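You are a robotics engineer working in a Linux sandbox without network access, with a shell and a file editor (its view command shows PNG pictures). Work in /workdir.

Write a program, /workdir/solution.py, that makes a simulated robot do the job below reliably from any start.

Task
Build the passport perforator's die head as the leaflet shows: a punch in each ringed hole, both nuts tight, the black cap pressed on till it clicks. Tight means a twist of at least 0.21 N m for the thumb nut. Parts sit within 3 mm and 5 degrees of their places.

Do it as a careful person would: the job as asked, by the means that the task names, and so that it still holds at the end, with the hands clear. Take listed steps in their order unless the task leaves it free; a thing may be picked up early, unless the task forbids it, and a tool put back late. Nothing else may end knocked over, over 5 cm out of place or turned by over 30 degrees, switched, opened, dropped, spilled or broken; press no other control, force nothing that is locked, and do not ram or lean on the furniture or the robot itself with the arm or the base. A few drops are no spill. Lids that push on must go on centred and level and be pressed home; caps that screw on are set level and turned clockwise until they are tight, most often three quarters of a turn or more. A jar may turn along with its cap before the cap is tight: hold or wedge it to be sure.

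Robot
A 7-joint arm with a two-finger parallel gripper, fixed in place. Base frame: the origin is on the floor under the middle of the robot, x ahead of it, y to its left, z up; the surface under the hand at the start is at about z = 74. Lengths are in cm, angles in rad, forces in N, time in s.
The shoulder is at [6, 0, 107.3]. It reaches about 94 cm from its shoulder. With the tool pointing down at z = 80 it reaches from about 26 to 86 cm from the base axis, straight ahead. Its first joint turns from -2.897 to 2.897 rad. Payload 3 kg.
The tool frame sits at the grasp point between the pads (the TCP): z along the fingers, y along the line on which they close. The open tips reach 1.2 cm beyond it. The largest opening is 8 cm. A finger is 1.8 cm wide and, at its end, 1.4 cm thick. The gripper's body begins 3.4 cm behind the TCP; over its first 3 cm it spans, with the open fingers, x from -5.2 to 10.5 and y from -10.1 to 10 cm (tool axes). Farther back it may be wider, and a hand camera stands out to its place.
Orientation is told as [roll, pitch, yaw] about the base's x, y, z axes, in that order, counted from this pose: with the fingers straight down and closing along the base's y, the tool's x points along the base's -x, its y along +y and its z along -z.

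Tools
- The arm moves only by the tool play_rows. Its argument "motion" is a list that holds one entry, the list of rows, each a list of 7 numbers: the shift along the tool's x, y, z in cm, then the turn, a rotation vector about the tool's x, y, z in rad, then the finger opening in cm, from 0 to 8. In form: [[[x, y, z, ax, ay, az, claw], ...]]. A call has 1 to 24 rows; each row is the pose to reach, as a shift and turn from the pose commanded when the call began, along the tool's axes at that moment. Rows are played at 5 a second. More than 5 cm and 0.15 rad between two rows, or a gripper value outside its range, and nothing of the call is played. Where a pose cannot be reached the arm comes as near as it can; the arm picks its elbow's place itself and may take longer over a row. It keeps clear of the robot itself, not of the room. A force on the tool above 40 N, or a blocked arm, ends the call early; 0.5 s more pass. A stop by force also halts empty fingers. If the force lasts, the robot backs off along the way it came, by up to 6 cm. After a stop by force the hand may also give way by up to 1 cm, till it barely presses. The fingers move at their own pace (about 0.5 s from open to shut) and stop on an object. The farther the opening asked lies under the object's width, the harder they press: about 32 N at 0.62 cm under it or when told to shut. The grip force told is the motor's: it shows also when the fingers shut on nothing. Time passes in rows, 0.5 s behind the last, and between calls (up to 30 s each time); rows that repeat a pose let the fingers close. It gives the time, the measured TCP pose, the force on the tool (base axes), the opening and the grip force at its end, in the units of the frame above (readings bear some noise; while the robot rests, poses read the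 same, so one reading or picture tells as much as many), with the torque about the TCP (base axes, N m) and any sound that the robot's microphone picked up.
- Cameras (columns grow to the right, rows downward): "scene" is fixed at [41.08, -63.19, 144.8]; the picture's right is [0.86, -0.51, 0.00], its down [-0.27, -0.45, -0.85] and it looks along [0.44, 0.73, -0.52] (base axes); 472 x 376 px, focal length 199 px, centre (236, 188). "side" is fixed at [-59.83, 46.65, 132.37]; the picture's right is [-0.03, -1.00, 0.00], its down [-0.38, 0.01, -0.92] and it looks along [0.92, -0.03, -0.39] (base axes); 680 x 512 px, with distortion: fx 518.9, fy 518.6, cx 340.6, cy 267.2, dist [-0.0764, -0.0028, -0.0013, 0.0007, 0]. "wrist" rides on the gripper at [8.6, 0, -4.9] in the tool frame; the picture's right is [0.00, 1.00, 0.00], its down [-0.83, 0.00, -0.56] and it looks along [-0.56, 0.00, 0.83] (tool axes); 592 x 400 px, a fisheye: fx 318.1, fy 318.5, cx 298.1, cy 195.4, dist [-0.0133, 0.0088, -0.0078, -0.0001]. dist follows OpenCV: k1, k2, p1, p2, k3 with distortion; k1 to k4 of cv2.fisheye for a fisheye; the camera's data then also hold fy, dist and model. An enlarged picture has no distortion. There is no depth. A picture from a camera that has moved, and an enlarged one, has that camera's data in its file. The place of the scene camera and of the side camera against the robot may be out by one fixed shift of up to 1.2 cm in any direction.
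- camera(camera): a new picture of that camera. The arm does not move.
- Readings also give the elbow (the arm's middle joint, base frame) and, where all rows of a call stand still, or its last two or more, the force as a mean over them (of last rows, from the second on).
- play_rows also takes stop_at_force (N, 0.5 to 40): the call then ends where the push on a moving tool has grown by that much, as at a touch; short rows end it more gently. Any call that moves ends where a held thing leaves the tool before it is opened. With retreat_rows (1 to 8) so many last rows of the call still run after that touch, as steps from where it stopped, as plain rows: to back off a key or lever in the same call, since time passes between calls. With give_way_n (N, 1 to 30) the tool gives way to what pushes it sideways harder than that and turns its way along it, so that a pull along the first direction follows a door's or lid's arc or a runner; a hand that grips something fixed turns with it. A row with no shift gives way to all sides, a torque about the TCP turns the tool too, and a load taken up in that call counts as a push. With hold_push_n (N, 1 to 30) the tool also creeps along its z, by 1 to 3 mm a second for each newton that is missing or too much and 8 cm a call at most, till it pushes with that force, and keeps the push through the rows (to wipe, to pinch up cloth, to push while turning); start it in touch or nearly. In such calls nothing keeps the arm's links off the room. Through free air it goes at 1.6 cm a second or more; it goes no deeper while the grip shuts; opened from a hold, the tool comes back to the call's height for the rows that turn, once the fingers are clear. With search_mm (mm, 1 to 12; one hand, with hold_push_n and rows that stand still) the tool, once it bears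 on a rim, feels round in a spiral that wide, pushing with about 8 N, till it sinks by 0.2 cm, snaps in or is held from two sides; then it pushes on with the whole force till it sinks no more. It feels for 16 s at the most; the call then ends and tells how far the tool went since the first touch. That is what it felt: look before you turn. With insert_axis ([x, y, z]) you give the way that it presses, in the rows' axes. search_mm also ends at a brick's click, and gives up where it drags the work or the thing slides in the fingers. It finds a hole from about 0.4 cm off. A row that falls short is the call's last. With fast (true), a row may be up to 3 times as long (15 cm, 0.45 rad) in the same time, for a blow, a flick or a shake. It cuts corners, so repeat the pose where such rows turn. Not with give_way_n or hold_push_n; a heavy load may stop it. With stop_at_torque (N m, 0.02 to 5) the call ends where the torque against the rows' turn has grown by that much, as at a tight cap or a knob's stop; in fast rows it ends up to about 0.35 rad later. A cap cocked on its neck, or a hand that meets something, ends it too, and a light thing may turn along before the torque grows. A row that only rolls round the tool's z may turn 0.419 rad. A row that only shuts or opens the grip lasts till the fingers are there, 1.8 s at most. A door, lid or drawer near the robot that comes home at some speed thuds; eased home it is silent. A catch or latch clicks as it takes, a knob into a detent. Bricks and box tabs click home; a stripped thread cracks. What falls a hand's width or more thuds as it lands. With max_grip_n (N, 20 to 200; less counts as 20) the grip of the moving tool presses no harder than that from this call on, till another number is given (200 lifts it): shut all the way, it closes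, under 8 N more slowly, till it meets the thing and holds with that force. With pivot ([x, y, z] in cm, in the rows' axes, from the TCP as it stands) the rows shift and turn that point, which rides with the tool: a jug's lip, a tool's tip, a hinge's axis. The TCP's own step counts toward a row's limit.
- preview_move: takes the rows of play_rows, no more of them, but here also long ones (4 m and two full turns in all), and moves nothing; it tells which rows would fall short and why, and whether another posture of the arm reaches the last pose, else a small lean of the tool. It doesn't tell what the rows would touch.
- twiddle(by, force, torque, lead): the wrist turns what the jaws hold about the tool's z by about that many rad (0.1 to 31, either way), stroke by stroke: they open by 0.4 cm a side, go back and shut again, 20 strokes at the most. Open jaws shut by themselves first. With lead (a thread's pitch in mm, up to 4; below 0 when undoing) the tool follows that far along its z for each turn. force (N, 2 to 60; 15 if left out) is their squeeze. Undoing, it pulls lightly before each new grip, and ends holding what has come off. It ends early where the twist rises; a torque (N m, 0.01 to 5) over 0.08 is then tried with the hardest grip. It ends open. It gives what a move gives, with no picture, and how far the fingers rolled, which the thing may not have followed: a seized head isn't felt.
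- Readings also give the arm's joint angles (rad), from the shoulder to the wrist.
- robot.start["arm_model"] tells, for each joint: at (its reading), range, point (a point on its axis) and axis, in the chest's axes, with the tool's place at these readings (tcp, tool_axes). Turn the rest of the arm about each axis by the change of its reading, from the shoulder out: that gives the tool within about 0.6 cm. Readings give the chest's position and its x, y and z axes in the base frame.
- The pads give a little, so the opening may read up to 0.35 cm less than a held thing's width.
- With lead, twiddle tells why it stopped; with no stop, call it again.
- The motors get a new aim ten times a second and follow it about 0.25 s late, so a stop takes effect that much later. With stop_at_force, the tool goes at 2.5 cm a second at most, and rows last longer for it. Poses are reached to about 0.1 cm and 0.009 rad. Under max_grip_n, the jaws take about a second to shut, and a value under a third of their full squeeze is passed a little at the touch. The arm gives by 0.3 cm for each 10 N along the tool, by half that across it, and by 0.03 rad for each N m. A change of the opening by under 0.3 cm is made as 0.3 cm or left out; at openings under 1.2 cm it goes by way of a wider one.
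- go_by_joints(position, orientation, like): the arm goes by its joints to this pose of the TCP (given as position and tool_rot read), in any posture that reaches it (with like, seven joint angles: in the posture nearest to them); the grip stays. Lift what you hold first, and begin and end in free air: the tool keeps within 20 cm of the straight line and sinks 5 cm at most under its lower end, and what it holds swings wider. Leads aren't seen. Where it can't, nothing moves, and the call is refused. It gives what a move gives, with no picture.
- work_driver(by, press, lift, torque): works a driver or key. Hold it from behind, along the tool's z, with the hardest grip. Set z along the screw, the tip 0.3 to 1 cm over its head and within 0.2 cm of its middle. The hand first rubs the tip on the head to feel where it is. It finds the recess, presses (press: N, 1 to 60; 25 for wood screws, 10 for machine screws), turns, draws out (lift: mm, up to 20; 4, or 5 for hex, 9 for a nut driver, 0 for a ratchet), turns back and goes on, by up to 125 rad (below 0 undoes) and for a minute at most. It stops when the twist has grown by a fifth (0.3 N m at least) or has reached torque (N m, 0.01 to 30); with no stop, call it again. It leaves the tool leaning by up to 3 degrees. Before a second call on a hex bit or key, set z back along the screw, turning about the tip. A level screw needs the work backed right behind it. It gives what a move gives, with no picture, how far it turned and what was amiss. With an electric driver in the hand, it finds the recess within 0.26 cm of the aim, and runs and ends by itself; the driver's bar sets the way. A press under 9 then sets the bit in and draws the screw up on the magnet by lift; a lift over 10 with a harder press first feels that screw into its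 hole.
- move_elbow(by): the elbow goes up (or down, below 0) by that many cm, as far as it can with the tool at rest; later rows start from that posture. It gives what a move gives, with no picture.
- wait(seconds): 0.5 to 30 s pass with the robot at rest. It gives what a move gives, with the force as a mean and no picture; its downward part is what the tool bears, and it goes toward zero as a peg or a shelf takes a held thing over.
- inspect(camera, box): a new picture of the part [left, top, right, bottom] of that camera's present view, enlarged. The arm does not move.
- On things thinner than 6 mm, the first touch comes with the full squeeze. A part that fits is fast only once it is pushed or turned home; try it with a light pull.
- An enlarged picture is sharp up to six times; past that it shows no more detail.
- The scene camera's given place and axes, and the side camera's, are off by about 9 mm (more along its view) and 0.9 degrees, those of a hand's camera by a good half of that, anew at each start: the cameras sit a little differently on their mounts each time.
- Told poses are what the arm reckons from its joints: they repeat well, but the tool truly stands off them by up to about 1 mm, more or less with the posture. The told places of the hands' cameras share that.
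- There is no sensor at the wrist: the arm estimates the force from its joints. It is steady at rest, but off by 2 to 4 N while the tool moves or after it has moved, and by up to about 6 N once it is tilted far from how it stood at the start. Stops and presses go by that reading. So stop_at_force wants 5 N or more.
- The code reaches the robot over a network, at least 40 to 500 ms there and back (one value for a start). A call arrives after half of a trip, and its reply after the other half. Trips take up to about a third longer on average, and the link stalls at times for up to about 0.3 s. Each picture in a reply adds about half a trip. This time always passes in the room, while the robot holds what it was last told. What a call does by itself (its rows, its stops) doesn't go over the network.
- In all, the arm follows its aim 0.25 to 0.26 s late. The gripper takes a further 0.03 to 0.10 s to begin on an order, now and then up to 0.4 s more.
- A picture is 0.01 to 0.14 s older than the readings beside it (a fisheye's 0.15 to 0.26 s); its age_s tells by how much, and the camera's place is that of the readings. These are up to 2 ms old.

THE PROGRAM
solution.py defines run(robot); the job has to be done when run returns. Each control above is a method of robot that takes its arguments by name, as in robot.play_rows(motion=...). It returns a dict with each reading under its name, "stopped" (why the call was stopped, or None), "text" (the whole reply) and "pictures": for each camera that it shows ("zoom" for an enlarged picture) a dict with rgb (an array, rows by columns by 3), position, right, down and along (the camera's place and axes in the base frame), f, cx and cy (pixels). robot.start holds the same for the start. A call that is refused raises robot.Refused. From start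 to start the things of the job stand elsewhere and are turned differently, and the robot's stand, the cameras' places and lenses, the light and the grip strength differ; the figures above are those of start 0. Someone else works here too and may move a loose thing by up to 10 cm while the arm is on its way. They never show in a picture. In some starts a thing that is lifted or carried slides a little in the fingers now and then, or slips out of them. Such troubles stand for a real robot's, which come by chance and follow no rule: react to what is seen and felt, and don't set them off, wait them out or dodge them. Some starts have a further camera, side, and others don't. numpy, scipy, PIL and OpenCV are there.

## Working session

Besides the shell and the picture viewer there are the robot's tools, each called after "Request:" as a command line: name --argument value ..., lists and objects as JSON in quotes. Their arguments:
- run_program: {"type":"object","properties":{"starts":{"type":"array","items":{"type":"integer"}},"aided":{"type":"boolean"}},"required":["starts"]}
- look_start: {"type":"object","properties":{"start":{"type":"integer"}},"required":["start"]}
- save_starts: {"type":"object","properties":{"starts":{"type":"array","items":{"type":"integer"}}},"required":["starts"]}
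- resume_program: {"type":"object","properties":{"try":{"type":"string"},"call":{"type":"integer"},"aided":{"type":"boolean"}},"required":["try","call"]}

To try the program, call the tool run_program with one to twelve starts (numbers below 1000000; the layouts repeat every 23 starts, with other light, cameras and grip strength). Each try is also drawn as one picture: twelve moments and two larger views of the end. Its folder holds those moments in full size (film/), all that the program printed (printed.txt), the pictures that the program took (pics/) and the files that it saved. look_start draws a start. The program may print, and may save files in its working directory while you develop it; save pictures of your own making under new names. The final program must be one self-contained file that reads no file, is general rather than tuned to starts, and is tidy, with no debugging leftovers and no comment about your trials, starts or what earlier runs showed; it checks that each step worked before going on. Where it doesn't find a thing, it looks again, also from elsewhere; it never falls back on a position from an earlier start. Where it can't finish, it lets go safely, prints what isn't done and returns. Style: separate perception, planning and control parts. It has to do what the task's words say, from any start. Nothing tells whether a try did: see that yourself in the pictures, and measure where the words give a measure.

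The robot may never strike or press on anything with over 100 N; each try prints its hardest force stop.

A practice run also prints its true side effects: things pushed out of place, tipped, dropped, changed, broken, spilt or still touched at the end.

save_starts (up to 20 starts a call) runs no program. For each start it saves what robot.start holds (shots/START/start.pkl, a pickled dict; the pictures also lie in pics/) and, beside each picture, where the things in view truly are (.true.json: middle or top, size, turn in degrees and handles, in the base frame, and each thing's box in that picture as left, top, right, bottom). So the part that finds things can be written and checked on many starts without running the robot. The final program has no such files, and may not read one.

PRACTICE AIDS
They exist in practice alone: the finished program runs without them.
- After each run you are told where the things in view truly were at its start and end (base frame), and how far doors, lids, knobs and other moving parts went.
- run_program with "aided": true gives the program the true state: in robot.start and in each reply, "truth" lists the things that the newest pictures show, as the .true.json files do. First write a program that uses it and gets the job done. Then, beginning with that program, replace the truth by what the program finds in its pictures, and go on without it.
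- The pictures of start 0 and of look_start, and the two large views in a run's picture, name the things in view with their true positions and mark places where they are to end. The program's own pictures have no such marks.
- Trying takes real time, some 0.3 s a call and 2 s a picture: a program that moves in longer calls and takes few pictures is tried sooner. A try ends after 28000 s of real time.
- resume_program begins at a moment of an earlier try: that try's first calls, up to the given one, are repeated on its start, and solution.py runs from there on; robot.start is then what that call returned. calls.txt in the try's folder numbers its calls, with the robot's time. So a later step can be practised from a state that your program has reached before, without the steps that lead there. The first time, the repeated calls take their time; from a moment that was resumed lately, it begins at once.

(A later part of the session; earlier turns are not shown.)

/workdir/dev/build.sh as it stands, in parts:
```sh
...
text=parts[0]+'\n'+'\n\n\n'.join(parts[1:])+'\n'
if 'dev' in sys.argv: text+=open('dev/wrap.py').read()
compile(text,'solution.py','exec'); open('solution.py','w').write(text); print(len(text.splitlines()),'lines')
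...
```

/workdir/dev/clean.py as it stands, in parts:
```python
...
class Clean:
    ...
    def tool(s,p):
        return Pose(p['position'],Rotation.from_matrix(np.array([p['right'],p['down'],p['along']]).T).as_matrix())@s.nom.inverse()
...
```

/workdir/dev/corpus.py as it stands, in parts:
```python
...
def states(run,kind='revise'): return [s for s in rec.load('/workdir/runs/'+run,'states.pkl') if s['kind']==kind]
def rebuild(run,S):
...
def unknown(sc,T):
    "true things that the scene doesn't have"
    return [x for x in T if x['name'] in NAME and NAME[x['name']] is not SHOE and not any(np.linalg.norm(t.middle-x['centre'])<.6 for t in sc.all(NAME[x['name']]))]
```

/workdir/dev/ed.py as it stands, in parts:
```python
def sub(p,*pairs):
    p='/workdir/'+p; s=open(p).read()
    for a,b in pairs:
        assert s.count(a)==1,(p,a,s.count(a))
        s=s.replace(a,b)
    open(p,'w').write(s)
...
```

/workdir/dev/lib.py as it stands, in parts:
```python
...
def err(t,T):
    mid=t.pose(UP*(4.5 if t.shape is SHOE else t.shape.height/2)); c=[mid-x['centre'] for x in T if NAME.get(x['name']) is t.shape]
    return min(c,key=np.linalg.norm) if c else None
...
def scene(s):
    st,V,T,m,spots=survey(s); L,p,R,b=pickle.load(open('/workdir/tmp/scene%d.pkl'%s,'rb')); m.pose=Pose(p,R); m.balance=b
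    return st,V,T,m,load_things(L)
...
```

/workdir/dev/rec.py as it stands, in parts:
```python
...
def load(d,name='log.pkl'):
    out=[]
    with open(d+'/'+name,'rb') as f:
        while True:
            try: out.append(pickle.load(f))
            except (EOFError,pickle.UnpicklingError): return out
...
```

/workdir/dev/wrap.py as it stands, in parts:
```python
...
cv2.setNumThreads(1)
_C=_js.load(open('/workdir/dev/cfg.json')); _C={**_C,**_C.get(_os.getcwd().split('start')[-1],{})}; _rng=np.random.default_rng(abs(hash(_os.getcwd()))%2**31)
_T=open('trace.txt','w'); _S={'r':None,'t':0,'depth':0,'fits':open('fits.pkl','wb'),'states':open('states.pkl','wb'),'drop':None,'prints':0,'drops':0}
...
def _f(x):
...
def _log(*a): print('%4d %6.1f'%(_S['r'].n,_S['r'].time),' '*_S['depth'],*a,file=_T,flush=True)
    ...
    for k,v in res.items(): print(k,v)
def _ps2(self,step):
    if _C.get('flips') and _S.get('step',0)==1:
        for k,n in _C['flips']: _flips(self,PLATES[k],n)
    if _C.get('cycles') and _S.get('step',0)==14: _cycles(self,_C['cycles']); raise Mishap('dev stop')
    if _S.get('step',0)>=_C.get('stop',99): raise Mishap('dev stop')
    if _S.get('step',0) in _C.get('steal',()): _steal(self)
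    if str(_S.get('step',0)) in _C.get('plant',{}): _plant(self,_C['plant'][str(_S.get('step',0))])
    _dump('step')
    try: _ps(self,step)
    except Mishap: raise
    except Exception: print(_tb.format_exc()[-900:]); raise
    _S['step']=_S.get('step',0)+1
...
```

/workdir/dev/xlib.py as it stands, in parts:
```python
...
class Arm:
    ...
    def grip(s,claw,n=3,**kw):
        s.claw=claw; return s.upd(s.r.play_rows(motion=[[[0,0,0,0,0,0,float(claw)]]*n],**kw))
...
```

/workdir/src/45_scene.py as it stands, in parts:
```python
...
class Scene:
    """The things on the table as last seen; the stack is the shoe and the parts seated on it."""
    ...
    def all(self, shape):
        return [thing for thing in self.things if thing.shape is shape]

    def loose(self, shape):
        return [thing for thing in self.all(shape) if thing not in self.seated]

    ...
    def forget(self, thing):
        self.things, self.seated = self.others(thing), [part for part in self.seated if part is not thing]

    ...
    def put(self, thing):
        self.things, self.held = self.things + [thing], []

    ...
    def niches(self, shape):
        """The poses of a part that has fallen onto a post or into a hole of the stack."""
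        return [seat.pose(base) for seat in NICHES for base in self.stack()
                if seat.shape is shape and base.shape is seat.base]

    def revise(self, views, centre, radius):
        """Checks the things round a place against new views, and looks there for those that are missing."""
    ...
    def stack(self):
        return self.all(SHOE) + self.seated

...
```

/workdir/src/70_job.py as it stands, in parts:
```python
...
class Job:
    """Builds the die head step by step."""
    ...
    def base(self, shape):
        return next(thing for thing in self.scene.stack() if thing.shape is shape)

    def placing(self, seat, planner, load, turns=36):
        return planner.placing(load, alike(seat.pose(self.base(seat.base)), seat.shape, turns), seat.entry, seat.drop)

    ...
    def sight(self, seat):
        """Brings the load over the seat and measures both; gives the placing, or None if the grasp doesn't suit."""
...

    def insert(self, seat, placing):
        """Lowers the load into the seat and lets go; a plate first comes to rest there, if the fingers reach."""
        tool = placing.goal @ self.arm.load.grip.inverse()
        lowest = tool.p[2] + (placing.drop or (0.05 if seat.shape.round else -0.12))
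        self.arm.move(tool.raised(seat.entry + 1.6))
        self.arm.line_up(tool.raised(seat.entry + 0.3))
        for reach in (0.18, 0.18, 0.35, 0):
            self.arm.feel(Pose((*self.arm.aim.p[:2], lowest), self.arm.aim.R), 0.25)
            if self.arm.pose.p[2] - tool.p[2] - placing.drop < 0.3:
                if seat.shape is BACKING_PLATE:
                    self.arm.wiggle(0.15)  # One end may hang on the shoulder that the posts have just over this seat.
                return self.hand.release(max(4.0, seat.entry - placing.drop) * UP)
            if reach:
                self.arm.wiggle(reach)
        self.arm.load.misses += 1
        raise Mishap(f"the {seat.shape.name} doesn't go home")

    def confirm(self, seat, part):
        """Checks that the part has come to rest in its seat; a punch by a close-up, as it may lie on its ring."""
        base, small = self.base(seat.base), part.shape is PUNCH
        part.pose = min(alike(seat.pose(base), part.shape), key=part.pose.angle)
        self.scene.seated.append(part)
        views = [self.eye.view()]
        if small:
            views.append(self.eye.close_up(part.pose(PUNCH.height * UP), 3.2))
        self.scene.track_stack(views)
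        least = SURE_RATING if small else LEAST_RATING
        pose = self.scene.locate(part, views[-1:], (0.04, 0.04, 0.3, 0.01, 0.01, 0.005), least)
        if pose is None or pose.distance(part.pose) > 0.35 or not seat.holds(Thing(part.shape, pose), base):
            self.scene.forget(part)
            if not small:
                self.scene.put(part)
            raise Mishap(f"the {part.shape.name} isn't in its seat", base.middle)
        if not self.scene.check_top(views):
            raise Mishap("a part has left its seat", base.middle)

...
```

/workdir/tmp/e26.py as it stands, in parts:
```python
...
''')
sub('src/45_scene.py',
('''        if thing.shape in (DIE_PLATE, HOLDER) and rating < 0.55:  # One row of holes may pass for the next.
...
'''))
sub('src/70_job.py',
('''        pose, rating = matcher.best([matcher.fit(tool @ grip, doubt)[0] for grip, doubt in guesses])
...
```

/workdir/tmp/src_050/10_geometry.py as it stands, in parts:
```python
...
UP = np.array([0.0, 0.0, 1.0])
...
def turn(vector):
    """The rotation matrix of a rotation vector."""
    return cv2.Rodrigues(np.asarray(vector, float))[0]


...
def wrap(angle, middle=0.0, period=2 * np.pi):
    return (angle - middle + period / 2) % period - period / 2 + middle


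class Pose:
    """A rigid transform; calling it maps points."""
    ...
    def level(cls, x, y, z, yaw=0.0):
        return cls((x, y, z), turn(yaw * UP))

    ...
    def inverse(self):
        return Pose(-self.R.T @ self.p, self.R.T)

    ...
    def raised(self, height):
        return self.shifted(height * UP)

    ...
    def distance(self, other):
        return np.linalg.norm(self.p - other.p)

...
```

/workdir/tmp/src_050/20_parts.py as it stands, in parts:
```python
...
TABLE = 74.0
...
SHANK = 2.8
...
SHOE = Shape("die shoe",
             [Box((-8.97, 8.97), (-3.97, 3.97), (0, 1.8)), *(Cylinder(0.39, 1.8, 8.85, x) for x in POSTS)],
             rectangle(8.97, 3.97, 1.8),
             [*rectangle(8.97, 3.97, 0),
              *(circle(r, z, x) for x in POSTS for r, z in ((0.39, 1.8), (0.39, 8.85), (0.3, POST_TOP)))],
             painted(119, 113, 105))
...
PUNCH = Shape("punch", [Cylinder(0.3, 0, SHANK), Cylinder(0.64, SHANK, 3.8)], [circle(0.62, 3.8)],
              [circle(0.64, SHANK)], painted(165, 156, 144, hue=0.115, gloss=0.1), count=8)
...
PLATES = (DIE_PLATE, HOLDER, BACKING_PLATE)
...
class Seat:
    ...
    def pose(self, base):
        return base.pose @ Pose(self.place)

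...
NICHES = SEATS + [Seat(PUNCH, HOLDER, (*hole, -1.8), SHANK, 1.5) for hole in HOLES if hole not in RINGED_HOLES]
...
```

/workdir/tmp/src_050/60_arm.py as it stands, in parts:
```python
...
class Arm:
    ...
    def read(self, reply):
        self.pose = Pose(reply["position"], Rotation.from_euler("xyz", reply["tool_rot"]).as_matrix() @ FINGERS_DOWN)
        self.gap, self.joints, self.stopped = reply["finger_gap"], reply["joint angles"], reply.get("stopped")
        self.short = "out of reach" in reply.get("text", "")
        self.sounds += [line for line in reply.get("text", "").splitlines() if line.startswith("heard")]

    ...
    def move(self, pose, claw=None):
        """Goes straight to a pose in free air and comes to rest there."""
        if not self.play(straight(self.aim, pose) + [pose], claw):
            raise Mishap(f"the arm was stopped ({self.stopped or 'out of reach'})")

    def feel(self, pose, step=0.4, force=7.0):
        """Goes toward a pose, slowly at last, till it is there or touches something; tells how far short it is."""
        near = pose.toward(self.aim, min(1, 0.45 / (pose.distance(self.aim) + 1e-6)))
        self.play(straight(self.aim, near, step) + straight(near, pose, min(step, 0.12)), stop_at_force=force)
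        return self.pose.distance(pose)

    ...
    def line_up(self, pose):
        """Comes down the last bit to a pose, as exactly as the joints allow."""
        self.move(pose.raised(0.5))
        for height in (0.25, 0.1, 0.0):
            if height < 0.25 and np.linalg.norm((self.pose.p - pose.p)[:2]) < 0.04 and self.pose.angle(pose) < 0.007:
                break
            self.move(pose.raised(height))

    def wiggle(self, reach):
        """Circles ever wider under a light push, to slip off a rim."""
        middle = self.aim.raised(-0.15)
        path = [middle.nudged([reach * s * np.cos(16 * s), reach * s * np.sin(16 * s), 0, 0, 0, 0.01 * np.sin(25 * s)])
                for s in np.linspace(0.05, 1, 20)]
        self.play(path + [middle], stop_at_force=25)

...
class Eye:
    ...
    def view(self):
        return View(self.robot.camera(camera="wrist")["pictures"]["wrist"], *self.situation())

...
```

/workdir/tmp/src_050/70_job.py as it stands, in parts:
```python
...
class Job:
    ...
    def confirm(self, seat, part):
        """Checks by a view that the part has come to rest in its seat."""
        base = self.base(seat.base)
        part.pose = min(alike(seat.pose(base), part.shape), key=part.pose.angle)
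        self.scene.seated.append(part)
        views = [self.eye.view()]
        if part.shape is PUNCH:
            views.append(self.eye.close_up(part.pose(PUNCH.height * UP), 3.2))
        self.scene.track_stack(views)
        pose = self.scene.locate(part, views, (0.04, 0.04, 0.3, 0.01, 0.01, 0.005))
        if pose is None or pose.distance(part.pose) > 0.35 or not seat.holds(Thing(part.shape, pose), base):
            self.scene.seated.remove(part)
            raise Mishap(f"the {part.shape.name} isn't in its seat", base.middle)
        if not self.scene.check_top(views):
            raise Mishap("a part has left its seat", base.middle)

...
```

```bash
cd /workdir && python - <<'EOF'
import sys; sys.path.insert(0,'dev')
from ed import sub
sub('src/70_job.py',
('''            self.scene.forget(part)
            if not small:
                self.scene.put(part)
''','''            self.scene.seated.remove(part)
            if small:
                self.scene.forget(part)
'''))
EOF
cat > tmp/c7.py <<'EOF'
import sys; sys.path.insert(0,'/workdir/dev')
from corpus import *
import lib
mode=sys.argv[1]
if mode=='lean':
    _n=Scene.niches
    def niches(self,shape):
        poses=_n(self,shape)
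        if shape is PUNCH:
            free=[p for p in poses if not any(t.pose.distance(p)<0.5 for t in self.seated)]
            poses=poses+[Pose(p(SHANK*UP),turn(y*UP)@turn((0.6,0,0))) for p in free for y in np.arange(8)*np.pi/4]
        return poses
    Scene.niches=niches
for run,ns in (('050_start3',None),('050_start13',None)):
    for S in states(run):
        if S['n']<200 and run.endswith('t3'): continue
        if len(sys.argv)>2 and str(S['n']) not in sys.argv[2:]: continue
        sc,V,T,m=rebuild(run,S)
        if len(V)>9: continue
        for t in sc.loose(PUNCH):
            if t.pose.p[2]>TABLE+2.5: sc.forget(t)
        old=list(sc.things); t0=time.time(); sc.revise(V,S['centre'],S['radius'])
        print(run,S['n'],'%.0fs'%(time.time()-t0),[(t.shape.name,'T%.2f'%t.pose.tilt,t.pose.p.round(1),err(t,T).round(2)) for t in sc.things if t not in old],'hints',list(sc.hints.values()),'unknown',[(x['centre'],x['tilt']) for x in unknown(sc,T)],flush=True)
EOF
export OMP_NUM_THREADS=1 OPENBLAS_NUM_THREADS=1; (timeout 500 python tmp/c7.py plain > tmp/o1.txt 2>&1 &) ; timeout 500 python tmp/c7.py lean > tmp/o2.txt 2>&1; sleep 5; cut -c1-260 tmp/o1.txt; echo; cut -c1-260 tmp/o2.txt
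```

```text
050_start3 242 9s [('punch', 'T1.45', array([35.2, 29.3, 80.2]), array([-0.02, -0.01, -0.01]))] hints [] unknown []
050_start3 314 9s [('punch', 'T1.45', array([38.4, 35.8, 80.1]), array([-0.05,  0.03, -0.04]))] hints [] unknown []
050_start3 388 9s [('punch', 'T1.62', array([38.3, 34.4, 80.7]), array([-0.07, -0.09,  0.22]))] hints [] unknown []
050_start3 426 8s [] hints [array([18.043, 38.017, 75.9  ])] unknown [([39.8, 38.0, 81.1], 40)]
050_start3 495 8s [] hints [array([40.037, 37.632, 80.667])] unknown [([39.5, 38.0, 81.2], 28)]
050_start3 507 8s [] hints [array([40.065, 37.684, 80.732])] unknown [([39.5, 38.0, 81.2], 28)]
050_start3 519 8s [] hints [array([40.088, 37.694, 80.682])] unknown [([39.5, 38.0, 81.2], 28)]
050_start3 531 8s [] hints [array([40.034, 37.721, 80.718])] unknown [([39.5, 38.0, 81.2], 28)]
050_start3 604 9s [('punch', 'T1.45', array([37.4, 40.7, 74.3]), array([-0.03, -0.01,  0.03]))] hints [] unknown []
050_start3 656 9s [('punch', 'T1.45', array([40.8, 43.4, 80.1]), array([ 0.04, -0.02, -0.07]))] hints [] unknown []
050_start13 147 8s [('punch', 'T1.45', array([31.5, 56.2, 80.2]), array([0.04, 0.06, 0.02]))] hints [] unknown []
050_start13 174 8s [('punch', 'T1.45', array([31.7, 56. , 80.2]), array([0.02, 0.02, 0.01]))] hints [] unknown []
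050_start13 259 10s [('punch', 'T1.45', array([32.1, 56.1, 80.2]), array([0.06, 0.16, 0.01])), ('punch', 'T1.45', array([29.3, 55.9, 80.2]), array([-0.03,  0.06,  0.01]))] hints [] unknown []
050_start13 288 10s [] hints [array([30.771, 54.574, 80.422])] unknown [([30.8, 54.6, 80.4], 84), ([30.6, 54.5, 81.1], 108)]
050_start13 301 16s [('punch', 'T1.48', array([29.3, 55.8, 80.2]), array([-0.06,  0.06, -0.03]))] hints [array([30.678, 54.341, 81.429])] unknown [([30.6, 54.5, 81.1], 108)]
050_start13 310 9s [('punch', 'T1.41', array([29.3, 55.7, 79.9]), array([-0.03, -0.04, -0.19]))] hints [array([30.957, 54.645, 81.415])] unknown [([30.6, 54.5, 81.1], 108)]
050_start13 323 11s [('punch', 'T1.45', array([29.2, 55.7, 80.2]), array([-0.09, -0.03,  0.03]))] hints [] unknown [([30.6, 54.5, 81.1], 108)]
050_start13 376 16s [('punch', 'T1.45', array([29.3, 55.8, 80.2]), array([-0.03,  0.04,  0.01]))] hints [array([30.706, 54.319, 81.41 ])] unknown [([30.6, 54.5, 81.1], 108)]
050_start13 393 7s [] hints [] unknown [([30.7, 54.6, 80.4], 84), ([2.3, 52.7, 74.5], 82)]
050_start13 402 6s [] hints [array([25.358, 57.534, 75.9  ])] unknown [([30.7, 54.6, 80.4], 84), ([2.3, 52.7, 74.5], 82)]
050_start13 415 8s [] hints [] unknown [([30.7, 54.6, 80.4], 84), ([2.3, 52.7, 74.5], 82)]
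050_start13 525 9s [('punch', 'T1.45', array([32.9, 50.6, 80.2]), array([-0.01, -0.06, -0.02]))] hints [] unknown [([31.9, 54.5, 80.4], 82)]
050_start13 577 9s [('punch', 'T1.45', array([29.8, 55.4, 80.1]), array([-0.05,  0.04, -0.06]))] hints [] unknown []

050_start3 242 9s [('punch', 'T1.45', array([35.2, 29.3, 80.2]), array([-0.02, -0.01, -0.01]))] hints [] unknown []
050_start3 314 10s [('punch', 'T1.45', array([38.4, 35.8, 80.1]), array([-0.05,  0.03, -0.04]))] hints [] unknown []
050_start3 388 10s [('punch', 'T1.62', array([38.3, 34.4, 80.7]), array([-0.07, -0.09,  0.22]))] hints [] unknown []
050_start3 426 10s [('punch', 'T0.68', array([38.8, 38.6, 79.6]), array([ 0.05, -0.05,  0.02]))] hints [] unknown []
050_start3 495 10s [('punch', 'T0.49', array([38.7, 38.3, 79.4]), array([-0.02,  0.01, -0.09]))] hints [] unknown []
050_start3 507 10s [('punch', 'T0.49', array([38.6, 38.3, 79.6]), array([-0.01,  0.  ,  0.03]))] hints [] unknown []
050_start3 519 10s [('punch', 'T0.50', array([38.6, 38.3, 79.5]), array([-0.02,  0.  , -0.05]))] hints [] unknown []
050_start3 531 10s [('punch', 'T0.49', array([38.7, 38.3, 79.5]), array([-0.01,  0.01, -0.06]))] hints [] unknown []
050_start3 604 10s [('punch', 'T1.45', array([37.4, 40.7, 74.3]), array([-0.03, -0.01,  0.03]))] hints [] unknown []
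050_start3 656 10s [('punch', 'T1.45', array([40.8, 43.4, 80.1]), array([ 0.04, -0.02, -0.07]))] hints [] unknown []
050_start13 147 9s [('punch', 'T1.45', array([31.5, 56.2, 80.2]), array([0.04, 0.06, 0.02]))] hints [] unknown []
050_start13 174 9s [('punch', 'T1.45', array([31.7, 56. , 80.2]), array([0.02, 0.02, 0.01]))] hints [] unknown []
050_start13 259 11s [('punch', 'T1.45', array([32.1, 56.1, 80.2]), array([0.06, 0.16, 0.01])), ('punch', 'T1.45', array([29.3, 55.9, 80.2]), array([-0.03,  0.06,  0.01]))] hints [] unknown []
050_start13 288 10s [] hints [array([30.771, 54.574, 80.422])] unknown [([30.8, 54.6, 80.4], 84), ([30.6, 54.5, 81.1], 108)]
050_start13 301 17s [('punch', 'T1.48', array([29.3, 55.8, 80.2]), array([-0.06,  0.06, -0.03]))] hints [array([31.301, 54.268, 81.463])] unknown [([30.6, 54.5, 81.1], 108)]
050_start13 310 9s [('punch', 'T1.41', array([29.3, 55.7, 79.9]), array([-0.03, -0.04, -0.19]))] hints [array([25.464, 57.571, 75.9  ])] unknown [([30.6, 54.5, 81.1], 108)]
050_start13 323 12s [('punch', 'T1.45', array([29.2, 55.7, 80.2]), array([-0.09, -0.03,  0.03]))] hints [array([30.781, 54.455, 81.497])] unknown [([30.6, 54.5, 81.1], 108)]
050_start13 376 17s [('punch', 'T1.45', array([29.3, 55.8, 80.2]), array([-0.03,  0.04,  0.01]))] hints [array([30.706, 54.319, 81.41 ])] unknown [([30.6, 54.5, 81.1], 108)]
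050_start13 393 8s [] hints [] unknown [([30.7, 54.6, 80.4], 84), ([2.3, 52.7, 74.5], 82)]
050_start13 402 7s [] hints [array([25.358, 57.534, 75.9  ])] unknown [([30.7, 54.6, 80.4], 84), ([2.3, 52.7, 74.5], 82)]
050_start13 415 10s [] hints [] unknown [([30.7, 54.6, 80.4], 84), ([2.3, 52.7, 74.5], 82)]
050_start13 525 9s [('punch', 'T1.45', array([32.9, 50.6, 80.2]), array([-0.01, -0.06, -0.02]))] hints [] unknown [([31.9, 54.5, 80.4], 82)]
050_start13 577 9s [('punch', 'T1.45', array([29.8, 55.4, 80.1]), array([-0.05,  0.04, -0.06]))] hints [] unknown []
```

```bash
cd /workdir && python - <<'EOF'
import sys; sys.path.insert(0,'dev')
from ed import sub
sub('src/45_scene.py',
('''        """The poses of a part that has fallen onto a post or into a hole of the stack."""
        return [seat.pose(base) for seat in NICHES for base in self.stack()
                if seat.shape is shape and base.shape is seat.base]
''','''        """The poses of a part that has fallen onto a post or into a hole of the stack, or leans with its tip at one."""
        poses = [seat.pose(base) for seat in NICHES for base in self.stack()
                 if seat.shape is shape and base.shape is seat.base]
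        holes = [pose(SHANK * UP) for pose in poses
                 if shape is PUNCH and all(pose.distance(part.pose) > 0.5 for part in self.seated)]
        leans = [turn(yaw * UP) @ turn((0.6, 0, 0)) for yaw in np.arange(8) * np.pi / 4]
        return poses + [Pose(hole, axes) for hole in holes for axes in leans]
'''))
EOF
sed -n 1,60p runs/050_start1/trace.txt | cut -c1-200; cat src/10_geometry.py | sed -n 1,75p
```

```text
  35   39.5  scene 20 missing [] die shoe@[24.65 44.46 74.  ] punch block@[53.13 38.89 74.  ] spring@[34.71 56.47 74.  ] spring@[42.58 14.54 74.  ] cap@[45.77 52.66 74.  ] leaflet@[40.6 67.5 74. ]T0.5
  35   39.5  > fill die plate[0.  0.  1.8]
  35   39.5    > pick die plate@[ 7.47 54.05 74.8 ]T0.29 .
  36   75.7     went [ 7.88 54.11 81.79]/[-2.39  0.   -0.1 ] e [-0.14 -0.07  0.04] q [-0.14  2.29  0.33 -2.62]
  37   75.7     fit die plate 0.05 d [ 0.43 -0.08 -0.54] [-0.03  0.11  0.01] err [-5.31  2.81  0.23]
  37   75.7     MISHAP the die plate isn't in its place
  37   75.7  > recover [ 7.52 53.99 75.08]
  38   77.2   > look_round [ 7.52 53.99 75.08]
  39   80.7    went [ 7.21 52.51 93.79]/[-1.75  0.44  0.  ] e [-0.05  0.06  0.03] q [-0.2   2.57 -0.41 -2.64]
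  41   85.2    went [10.63 53.69 93.56]/[3.04 0.2  0.  ] e [-0.01  0.01 -0.  ] q [-0.33  2.24 -0.21 -1.36]
  43   89.5    went [ 7.38 49.96 93.35]/[ 1.54  0.15 -0.  ] e [-0.03  0.02 -0.03] q [-0.39  2.27  0.07 -0.05]
  46   95.6     swung
  46   95.6    went [ 5.4  53.73 93.72]/[0.15 0.24 0.  ] e [0.05 0.06 0.03] q [0.04 2.21 0.32 1.16]
  47   95.6    fit stack 0.63 d [-0.02 -0.01  0.01] [ 0.  0. -0.] err [0.03 0.04 0.01]
  47   95.6    stack die shoe [24.63 44.45 74.01] 0.038 err [0.03 0.04 0.01]
  47   95.6    fit punch holder 0.64 d [-0.01  0.04 -0.06] [ 0.01 -0.   -0.  ] err [ 0.04  0.13 -0.01]
  47   95.6    fit backing plate 0.75 d [-0.04  0.04 -0.07] [0. 0. 0.] err [ 0.06  0.16 -0.07]
  47   95.6    fit plate rest 0.69 d [-0.06 -0.03  0.  ] [ 0.  0. -0.] err 
  47   95.6    revised: gone | new die plate@[13.39 51.14 73.97] err [ 0.09  0.04 -0.03] | missing []
  47   95.6  > fill die plate[0.  0.  1.8]
  47   95.6    > pick die plate@[13.39 51.14 73.97] .
  48  108.8     went [11.21 49.83 81.53]/[ 0.56 -0.15 -0.  ] e [-0.06  0.02  0.  ] q [-0.04  2.43 -0.36  1.24]
  49  108.8     fit die plate 0.88 d [-0.07  0.01  0.05] [-0.  0.  0.] err [0.03 0.05 0.03]
  49  108.8     > take die plate@[13.33 51.15 74.03] w5.6 [11.21 49.82 75.59]/[ 0.56 -0.15  0.  ]
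  51  114.9      feel e [-0.04 -0.04  0.05] 
  52  116.5      fingers 0.0 5.6
  53  119.1      feel e [-0.   -0.05 -0.06] 
  54  120.4   > sight die plate[0.  0.  1.8]
  55  123.8    went [22.41 33.84 86.19]/[ 0.04 -0.15  0.  ] e [-0.07  0.    0.02] q [-0.13  2.83 -0.45  1.48]
  56  123.8    load die plate 0.77 d [-0.03 -0.   -0.03] [-0.    0.03  0.  ] err [ 0.05  0.04 -0.01]
  56  123.8    load die plate 0.77 d [-0.03 -0.01 -0.03] [0.   0.03 0.  ] err [ 0.05  0.04 -0.01]
  56  123.8    load die plate 0.77 d [-0.03 -0.   -0.03] [-0.    0.03  0.  ] err [ 0.05  0.04 -0.01]
  56  123.8    fit stack 0.67 d [ 0.03  0.11 -0.04] [ 0.   -0.   -0.01] err [ 0.05  0.16 -0.04]
  56  123.8    stack die shoe [24.66 44.56 73.96] 0.032 err [ 0.05  0.16 -0.04]
  56  123.8    stack die shoe [24.66 44.56 73.96] 0.032 err [ 0.06  0.16 -0.04]
  56  123.8   = drop 1.50 [24.66 44.56 75.76]/[ 0.   -0.    0.03] grip [-2.26 -0.    1.96]/[0.   0.18 0.  ]
  56  123.8   > insert die plate[0.  0.  1.8] drop 1.50 [24.66 44.56 75.76]/[ 0.   -0.    0.03]
  59  128.6    lined [ 0.03 -0.02  0.26] [ 0.01 -0.01 -0.  ]
  60  130.9    feel e [0.08 0.   4.83] stopped in row 8: the force on the tool changed by
  60  130.9    > wiggle 0.18
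  62  137.0    feel e [-0.    0.01  4.82] stopped in row 2: the force on the tool changed by
  62  137.0    > wiggle 0.18
  64  143.2    feel e [-0.    0.    4.82] stopped in row 3: the force on the tool changed by
  64  143.2    > wiggle 0.35
  66  149.3    feel e [-0.02 -0.02  4.81] stopped in row 3: the force on the tool changed by
  66  149.3    MISHAP the die plate doesn't go home
  66  149.3  > recover None
  67  150.5   MISHAP the die plate slipped out of the fingers
  67  150.5  > recover None
  68  151.6   fingers 1.0 1.0
  69  152.5   > look_round [22.06 44.41 86.06]
  70  155.3    went [19.87 44.84 93.67]/[-0.18  0.25 -0.  ] e [-0.03  0.05 -0.02] q [-0.1   2.44  0.35  1.13]
  72  159.6    went [20.73 40.55 93.38]/[ 1.22  0.15 -0.  ] e [ 0.05 -0.05 -0.  ] q [-0.05  2.5  -0.01  0.01]
  74  163.8    went [24.92 43.16 93.56]/[2.72 0.2  0.  ] e [ 0.    0.02 -0.  ] q [-0.03  2.46 -0.3  -1.29]
  76  168.3    went [21.31 43.02 93.75]/[-2.06  0.45  0.  ] e [-0.02 -0.01 -0.01] q [-0.24  2.76 -0.7  -2.43]
  77  168.3    fit stack 0.25 d [-0.06 -0.07 -0.01] [-0.  0.  0.] err [ 0.01  0.09 -0.01]
  77  168.3    > find_stack 4v [-7.94 14.41] [52.06 74.41]
  77  168.3    revised: gone | new die plate@[24.68 44.54 81.44]T0.20 err [0.04 0.04 0.03] | missing []
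  77  168.3  > fill die plate[0.  0.  1.8]
  77  168.3    > pick die plate@[24.68 44.54 81.44]T0.20 .
import copy
import itertools
from collections import Counter
from dataclasses import dataclass
from functools import partial

import cv2
import numpy as np
from scipy.linalg import block_diag
from scipy.ndimage import gaussian_filter1d, maximum_filter
from scipy.optimize import least_squares
from scipy.spatial import ConvexHull, cKDTree
from scipy.spatial.transform import Rotation

# =====================================================================================
# Geometry (cm, rad)
# =====================================================================================

UP = np.array([0.0, 0.0, 1.0])
FINGERS_DOWN = np.diag([-1.0, 1.0, -1.0])


def turn(vector):
    """The rotation matrix of a rotation vector."""
    return cv2.Rodrigues(np.asarray(vector, float))[0]


def turn_vector(matrix):
    return Rotation.from_matrix(matrix).as_rotvec()


def unit(vectors):
    return vectors / (np.linalg.norm(vectors, axis=-1, keepdims=True) + 1e-12)


def wrap(angle, middle=0.0, period=2 * np.pi):
    return (angle - middle + period / 2) % period - period / 2 + middle


class Pose:
    """A rigid transform; calling it maps points."""

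    def __init__(self, p=(0, 0, 0), R=None):
        self.p = np.array(p, float)
        self.R = np.eye(3) if R is None else np.array(R, float)

    @classmethod
    def of(cls, vector):
        """From a shift and a rotation vector."""
        return cls(vector[:3], turn(vector[3:6]))

    @classmethod
    def level(cls, x, y, z, yaw=0.0):
        return cls((x, y, z), turn(yaw * UP))

    def __matmul__(self, other):
        return Pose(self(other.p), self.R @ other.R)

    def __call__(self, points):
        return np.asarray(points) @ self.R.T + self.p

    def inverse(self):
        return Pose(-self.R.T @ self.p, self.R.T)

    def squared(self):
        """With the rounding errors taken out of its axes."""
        return Pose(self.p, Rotation.from_matrix(self.R).as_matrix())

    def shifted(self, shift):
        return Pose(self.p + shift, self.R)

    def raised(self, height):
        return self.shifted(height * UP)

    def nudged(self, vector):
```

```bash
cd /workdir && python - <<'EOF'
import sys; sys.path.insert(0,'dev')
from ed import sub
sub('src/70_job.py',
('''        self.arm.move(tool.raised(seat.entry + 1.6))
        self.arm.line_up(tool.raised(seat.entry + 0.3))
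        for reach''','''        self.engage(seat, tool)
        for reach'''),
('''    def insert(self, seat, placing):
''','''    def engage(self, seat, tool):
        """Brings the load to the mouth of its seat; a plate is worked onto both posts, or it might tip and jam."""
        self.arm.move(tool.raised(seat.entry + 1.6))
        self.arm.line_up(tool.raised(seat.entry + 0.3))
        if seat.shape in PLATES:
            self.arm.feel(tool.raised(seat.entry - 0.25), 0.25)
            self.arm.wiggle(0.18)

    def insert(self, seat, placing):
'''))
s=open('dev/wrap.py').read()
s=s.replace("def _ps2(self,step):",'''_ins=Job.insert
def _ins2(self,seat,placing):
    if seat.shape in PLATES and _C.get('inject'):
        A=self.arm
        for k,(dx,dy,dyaw,mode) in enumerate(_C['inject']):
            if placing is None: return _ins(self,seat,self.sight(seat))
            sg=_rng.choice([-1,1],3); goal=placing.goal@Pose.level(dx*sg[0],dy*sg[1],0,dyaw*sg[2]); tool=goal@A.load.grip.inverse(); before=self.base(SHOE).pose
            if mode: self.engage(seat,tool)
            else: A.move(tool.raised(seat.entry+1.6)); A.line_up(tool.raised(seat.entry+.3))
            short=A.feel(Pose((*A.aim.p[:2],tool.p[2]+seat.entry-.95),A.aim.R),.25); self.eye.view(); T={x['name']:x for x in _S['r'].truth}
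            _log('INJECTED',seat.shape.name,np.array([dx,dy,dyaw*7])*sg,'mode',mode,'short %.2f'%short,'tilt',T.get(seat.shape.name,{}).get('tilt'),'shoe',T.get('die shoe',{}).get('centre'),'grip',_f(A.load.grip))
            A.move(tool.raised(seat.entry+1.6)); placing=self.sight(seat)
    return _ins(self,seat,placing)
Job.insert=_ins2
def _ps2(self,step):''')
open('dev/wrap.py','w').write(s)
import json
inj=[[0,0,0,1],[0,.1,.012,1],[0,.1,.012,0],[0,.13,.014,1],[.19,0,0,1],[0,.2,0,1],[.1,.09,.01,1],[0,.13,.014,1],[0,.13,.014,0]]
json.dump({'inject':inj,'stop':5},open('dev/cfg.json','w'))
EOF
dev/build.sh dev; grep -n "tilt" dev/rec.py dev/data.py | head
```

```text
2749 lines
```

Request:
run_program --starts '[1,2,5,8]' --aided true

```text
start 1: the program ran to its end; ended at 863 s after 442 calls; force stops 0; side effects: none; picture: runs/051_start1/film.png
truly, at the start (base frame, cm): die shoe middle [24.6, 44.4, 78.5], turned -178.0 degrees; die plate middle [7.5, 53.9, 75.1], turned 43.0 degrees; punch holder middle [12.6, 71.2, 75.9], turned -45.0 degrees; backing plate middle [3.2, 70.7, 76.2], turned 136.0 degrees; die punch middle [64.2, 34.8, 75.9], turned -35.0 degrees; die punch middle [60.1, 31.1, 75.9], turned -77.0 degrees; die punch middle [70.5, 42.0, 75.9], turned 98.0 degrees; die punch middle [74.3, 50.4, 75.9], turned -2.0 degrees; die punch middle [33.7, 24.0, 75.9], turned 152.0 degrees; die punch middle [41.2, 36.5, 75.9], turned 130.0 degrees; die punch middle [46.5, 36.1, 75.9], turned -36.0 degrees; die punch middle [33.4, 64.6, 75.9], turned -78.0 degrees; urethane spring middle [42.5, 14.6, 75.2], turned 150.0 degrees; urethane spring middle [34.6, 56.4, 75.2], turned 178.0 degrees; thumb nut middle [48.1, 26.1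, 74.7], turned 154.0 degrees; thumb nut middle [62.5, 24.0, 74.7], turned 9.0 degrees
truly, at the end (base frame, cm): die shoe middle [24.6, 44.4, 78.5], turned -180.0 degrees; die plate middle [24.7, 43.8, 82.4], turned 5.0 degrees; punch holder middle [12.6, 71.2, 75.9], turned -45.0 degrees; backing plate middle [3.2, 70.7, 76.2], turned 136.0 degrees; die punch middle [64.2, 34.8, 75.9], turned -35.0 degrees; die punch middle [60.1, 31.1, 75.9], turned -77.0 degrees; die punch middle [70.5, 42.0, 75.9], turned 98.0 degrees; die punch middle [74.3, 50.4, 75.9], turned -2.0 degrees; die punch middle [33.7, 24.0, 75.9], turned 152.0 degrees; die punch middle [41.2, 36.5, 75.9], turned 130.0 degrees; die punch middle [46.5, 36.1, 75.9], turned -36.0 degrees; die punch middle [33.4, 64.6, 75.9], turned -78.0 degrees; urethane spring middle [42.5, 14.6, 75.2], turned 150.0 degrees; urethane spring middle [34.6, 56.4, 75.2], turned 178.0 degrees; thumb nut middle [48.1, 26.1, 74.7], turned 154.0 degrees; thumb nut middle [62.5, 24.0, 74.7], turned 9.0 degrees
Stopped: the die plate slipped out of the fingers. Not done: seat a die plate (1x), seat a spring (2x), seat a punch holder (1x), seat a punch (8x), seat a backing plate (1x), seat a thumb nut (2x), run down a thumb nut (2x), tighten a thumb nut (2x), seat a cap (1x), press the cap home (1x).
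calls 442 sim 863 real 1136 cpu 143 drops 0 MB 215

start 2: the program ran to its end; ended at 259 s after 150 calls; force stops 0; side effects: none; picture: runs/051_start2/film.png
truly, at the start (base frame, cm): die shoe middle [49.7, 37.4, 78.5], turned -148.0 degrees; die plate middle [20.8, 47.3, 75.1], turned 93.0 degrees; punch holder middle [28.5, 57.5, 75.9], turned -37.0 degrees; backing plate middle [33.7, 64.6, 76.2], turned -37.0 degrees; die punch middle [75.8, 7.2, 75.9], turned -135.0 degrees; die punch middle [49.2, 53.8, 75.9], turned -109.0 degrees; die punch middle [41.3, 43.8, 75.9], turned -17.0 degrees; die punch middle [40.1, 21.2, 75.9], turned -48.0 degrees; die punch middle [78.4, 10.0, 75.9], turned 118.0 degrees; die punch middle [68.9, 33.6, 75.9], turned 27.0 degrees; die punch middle [52.8, 26.2, 75.9], turned -167.0 degrees; die punch middle [61.4, 21.6, 75.9], turned -57.0 degrees; urethane spring middle [58.2, 18.6, 75.2], turned 159.0 degrees; urethane spring middle [52.2, 14.0, 75.2], turned 127.0 degrees; thumb nut middle [58.5, 32.7, 74.7], turned 180.0 degrees; thumb nut middle [65.4, 14.9, 74.7], turned 119.0 degrees
truly, at the end (base frame, cm): die shoe middle [49.7, 37.4, 78.5], turned -147.0 degrees; die plate middle [49.7, 37.4, 76.1], turned 32.0 degrees; punch holder middle [28.5, 57.5, 75.9], turned -37.0 degrees; backing plate middle [33.7, 64.6, 76.2], turned -37.0 degrees; die punch middle [75.8, 7.2, 75.9], turned -135.0 degrees; die punch middle [49.2, 53.8, 75.9], turned -109.0 degrees; die punch middle [41.3, 43.8, 75.9], turned -17.0 degrees; die punch middle [40.1, 21.2, 75.9], turned -48.0 degrees; die punch middle [78.4, 10.0, 75.9], turned 118.0 degrees; die punch middle [68.9, 33.6, 75.9],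 turned 27.0 degrees; die punch middle [52.8, 26.2, 75.9], turned -167.0 degrees; die punch middle [61.4, 21.6, 75.9], turned -57.0 degrees; urethane spring middle [58.2, 18.6, 75.2], turned 159.0 degrees; urethane spring middle [52.2, 14.0, 75.2], turned 127.0 degrees; thumb nut middle [58.5, 32.7, 74.7], turned 180.0 degrees; thumb nut middle [65.4, 14.9, 74.7], turned 119.0 degrees
Traceback (most recent call last):
  File "solution.py", line 2727, in _ps2
    try: _ps(self,step)
         ~~~^^^^^^^^^^^
  File "solution.py", line 2262, in persist
    return step()
  File "solution.py", line 2532, in g
    try: r=f(self,*a,**k)
           ~^^^^^^^^^^^^^
  File "solution.py", line 2337, in fill
    self.deliver(empty[0])
    ~~~~~~~~~~~~^^^^^^^^^^
  File "solution.py", line 2345, in deliver
    self.confirm(seat, part)
    ~~~~~~~~~~~~^^^^^^^^^^^^
  File "solution.py", line 2610, in _cf2
    return _cf(self,seat,part)
  File "solution.py", line 2532, in g
    try: r=f(self,*a,**k)
           ~^^^^^^^^^^^^^
  File "solution.py", line 2418, in confirm
    pose = self.scene.locate(part, views[-1:], (0.04, 0.04, 0.3, 0.01, 0.01, 0.005), least)
TypeError: _lc2() takes 4 positional arguments but 5 were given

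Stopped: _lc2() takes 4 positional arguments but 5 were given. Not done: seat a die plate (1x), seat a spring (2x), seat a punch holder (1x), seat a punch (8x), seat a backing plate (1x), seat a thumb nut (2x), run down a thumb nut (2x), tighten a thumb nut (2x), seat a cap (1x), press the cap home (1x).
calls 150 sim 259 real 377 cpu 49 drops 0 MB 209

start 5: the program ran to its end; ended at 200 s after 122 calls; force stops 0; side effects: none; picture: runs/051_start5/film.png
truly, at the start (base frame, cm): die shoe middle [57.0, 34.5, 78.5], turned -39.0 degrees; die plate middle [27.0, 37.7, 74.3], turned -54.0 degrees; punch holder middle [43.3, 75.6, 74.5], turned 25.0 degrees; backing plate middle [53.5, 55.2, 75.8], turned -44.0 degrees; die punch middle [65.3, 25.3, 75.9], turned -45.0 degrees; die punch middle [43.7, 36.0, 75.9], turned 123.0 degrees; die punch middle [69.1, 34.2, 75.9], turned -99.0 degrees; die punch middle [73.8, -1.9, 75.9], turned -34.0 degrees; die punch middle [53.3, 15.5, 75.9], turned 147.0 degrees; die punch middle [58.9, 19.0, 75.9], turned 171.0 degrees; die punch middle [65.1, 39.8, 75.9], turned 37.0 degrees; die punch middle [49.8, 24.3, 75.9], turned 128.0 degrees; urethane spring middle [55.3, 9.4, 75.2], turned 76.0 degrees; urethane spring middle [83.5, 27.1, 75.2], turned -58.0 degrees; thumb nut middle [65.3, 15.4, 74.7], turned -135.0 degrees; thumb nut middle [75.9, 9.3, 74.7], turned 81.0 degrees
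truly, at the end (base frame, cm): die shoe middle [57.0, 34.6, 78.5], turned -39.0 degrees; die plate middle [38.0, 27.2, 74.3], turned -50.0 degrees; punch holder middle [43.3, 75.6, 74.5], turned 25.0 degrees; backing plate middle [53.5, 55.2, 75.8], turned -44.0 degrees; die punch middle [43.7, 36.0, 75.9], turned 123.0 degrees; die punch middle [69.1, 34.2, 75.9], turned -99.0 degrees; die punch middle [73.8, -1.9, 75.9], turned -34.0 degrees; die punch middle [53.3, 15.5, 75.9], turned 147.0 degrees; die punch middle [58.9, 19.0, 75.9], turned 171.0 degrees; die punch middle [65.1, 39.8, 75.9], turned 37.0 degrees; die punch middle [49.8, 24.3, 75.9], turned 128.0 degrees; urethane spring middle [55.3, 9.4, 75.2], turned 76.0 degrees; urethane spring middle [83.5, 27.1, 75.2], turned -58.0 degrees; thumb nut middle [65.3, 15.4, 74.7], turned -135.0 degrees; thumb nut middle [75.9, 9.3, 74.7], turned 81.0 degrees; strike cap middle [86.1, 11.3, 74.9], turned 69.0 degrees
ecent call last):
  File "solution.py", line 2727, in _ps2
    try: _ps(self,step)
         ~~~^^^^^^^^^^^
  File "solution.py", line 2262, in persist
    return step()
  File "solution.py", line 2532, in g
    try: r=f(self,*a,**k)
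           ~^^^^^^^^^^^^^
  File "solution.py", line 2337, in fill
    self.deliver(empty[0])
    ~~~~~~~~~~~~^^^^^^^^^^
  File "solution.py", line 2344, in deliver
    self.insert(seat, placing)
    ~~~~~~~~~~~^^^^^^^^^^^^^^^
  File "solution.py", line 2710, in _ins2
    if placing is None: return _ins(self,seat,self.sight(seat))
                               ~~~~^^^^^^^^^^^^^^^^^^^^^^^^^^^^
  File "solution.py", line 2532, in g
    try: r=f(self,*a,**k)
           ~^^^^^^^^^^^^^
  File "solution.py", line 2394, in insert
    tool = placing.goal @ self.arm.load.grip.inverse()
           ^^^^^^^^^^^^
AttributeError: 'NoneType' object has no attribute 'goal'

Stopped: 'NoneType' object has no attribute 'goal'. Not done: seat a die plate (1x), seat a spring (2x), seat a punch holder (1x), seat a punch (8x), seat a backing plate (1x), seat a thumb nut (2x), run down a thumb nut (2x), tighten a thumb nut (2x), seat a cap (1x), press the cap home (1x).
calls 122 sim 200 real 304 cpu 41 drops 0 MB 212

start 8: the program ran to its end; ended at 484 s after 261 calls; force stops 0; side effects: none; picture: runs/051_start8/film.png
truly, at the start (base frame, cm): die shoe middle [43.3, 38.9, 78.5], turned 132.0 degrees; die plate middle [19.6, 45.2, 75.2], turned 87.0 degrees; punch holder middle [28.6, 59.3, 75.9], turned -56.0 degrees; backing plate middle [31.6, 71.3, 76.1], turned -42.0 degrees; die punch middle [88.8, 26.2, 75.9], turned 168.0 degrees; die punch middle [57.4, 36.2, 75.9], turned -27.0 degrees; die punch middle [58.8, 26.2, 75.9], turned 43.0 degrees; die punch middle [57.0, 41.2, 75.9], turned 91.0 degrees; die punch middle [68.8, 3.5, 75.9], turned 148.0 degrees; die punch middle [45.9, 26.1, 75.9], turned 159.0 degrees; die punch middle [45.1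, 16.9, 75.9], turned 86.0 degrees; die punch middle [59.8, 29.7, 75.9], turned -52.0 degrees; urethane spring middle [50.7, 49.6, 75.2], turned 43.0 degrees; urethane spring middle [55.6, 8.9, 75.2], turned -158.0 degrees; thumb nut middle [33.6, 33.7, 74.7], turned -38.0 degrees; thumb nut middle [51.6, 25.6, 74.7], turned -173.0 degrees
truly, at the end (base frame, cm): die shoe middle [43.2, 38.9, 78.5], turned 132.0 degrees; die plate middle [15.2, 44.8, 74.3], turned -57.0 degrees; punch holder middle [28.6, 59.3, 75.9], turned -56.0 degrees; backing plate middle [31.6, 71.3, 76.1], turned -42.0 degrees; die punch middle [88.8, 26.2, 75.9], turned 168.0 degrees; die punch middle [57.4, 36.2, 75.9], turned -27.0 degrees; die punch middle [58.8, 26.2, 75.9], turned 43.0 degrees; die punch middle [57.0, 41.2, 75.9], turned 91.0 degrees; die punch middle [68.8, 3.5, 75.9], turned 148.0 degrees; die punch middle [45.9, 26.1, 75.9], turned 159.0 degrees; die punch middle [45.1, 16.9, 75.9], turned 86.0 degrees; die punch middle [59.8, 29.7, 75.9], turned -52.0 degrees; urethane spring middle [50.7, 49.6, 75.2], turned 43.0 degrees; urethane spring middle [55.6, 8.9, 75.2], turned -158.0 degrees; thumb nut middle [33.6, 33.7, 74.7], turned -38.0 degrees; thumb nut middle [51.6, 25.6, 74.7], turned -173.0 degrees
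ecent call last):
  File "solution.py", line 2727, in _ps2
    try: _ps(self,step)
         ~~~^^^^^^^^^^^
  File "solution.py", line 2262, in persist
    return step()
  File "solution.py", line 2532, in g
    try: r=f(self,*a,**k)
           ~^^^^^^^^^^^^^
  File "solution.py", line 2337, in fill
    self.deliver(empty[0])
    ~~~~~~~~~~~~^^^^^^^^^^
  File "solution.py", line 2344, in deliver
    self.insert(seat, placing)
    ~~~~~~~~~~~^^^^^^^^^^^^^^^
  File "solution.py", line 2710, in _ins2
    if placing is None: return _ins(self,seat,self.sight(seat))
                               ~~~~^^^^^^^^^^^^^^^^^^^^^^^^^^^^
  File "solution.py", line 2532, in g
    try: r=f(self,*a,**k)
           ~^^^^^^^^^^^^^
  File "solution.py", line 2394, in insert
    tool = placing.goal @ self.arm.load.grip.inverse()
           ^^^^^^^^^^^^
AttributeError: 'NoneType' object has no attribute 'goal'

Stopped: 'NoneType' object has no attribute 'goal'. Not done: seat a die plate (1x), seat a spring (2x), seat a punch holder (1x), seat a punch (8x), seat a backing plate (1x), seat a thumb nut (2x), run down a thumb nut (2x), tighten a thumb nut (2x), seat a cap (1x), press the cap home (1x).
calls 261 sim 484 real 644 cpu 69 drops 0 MB 211
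```

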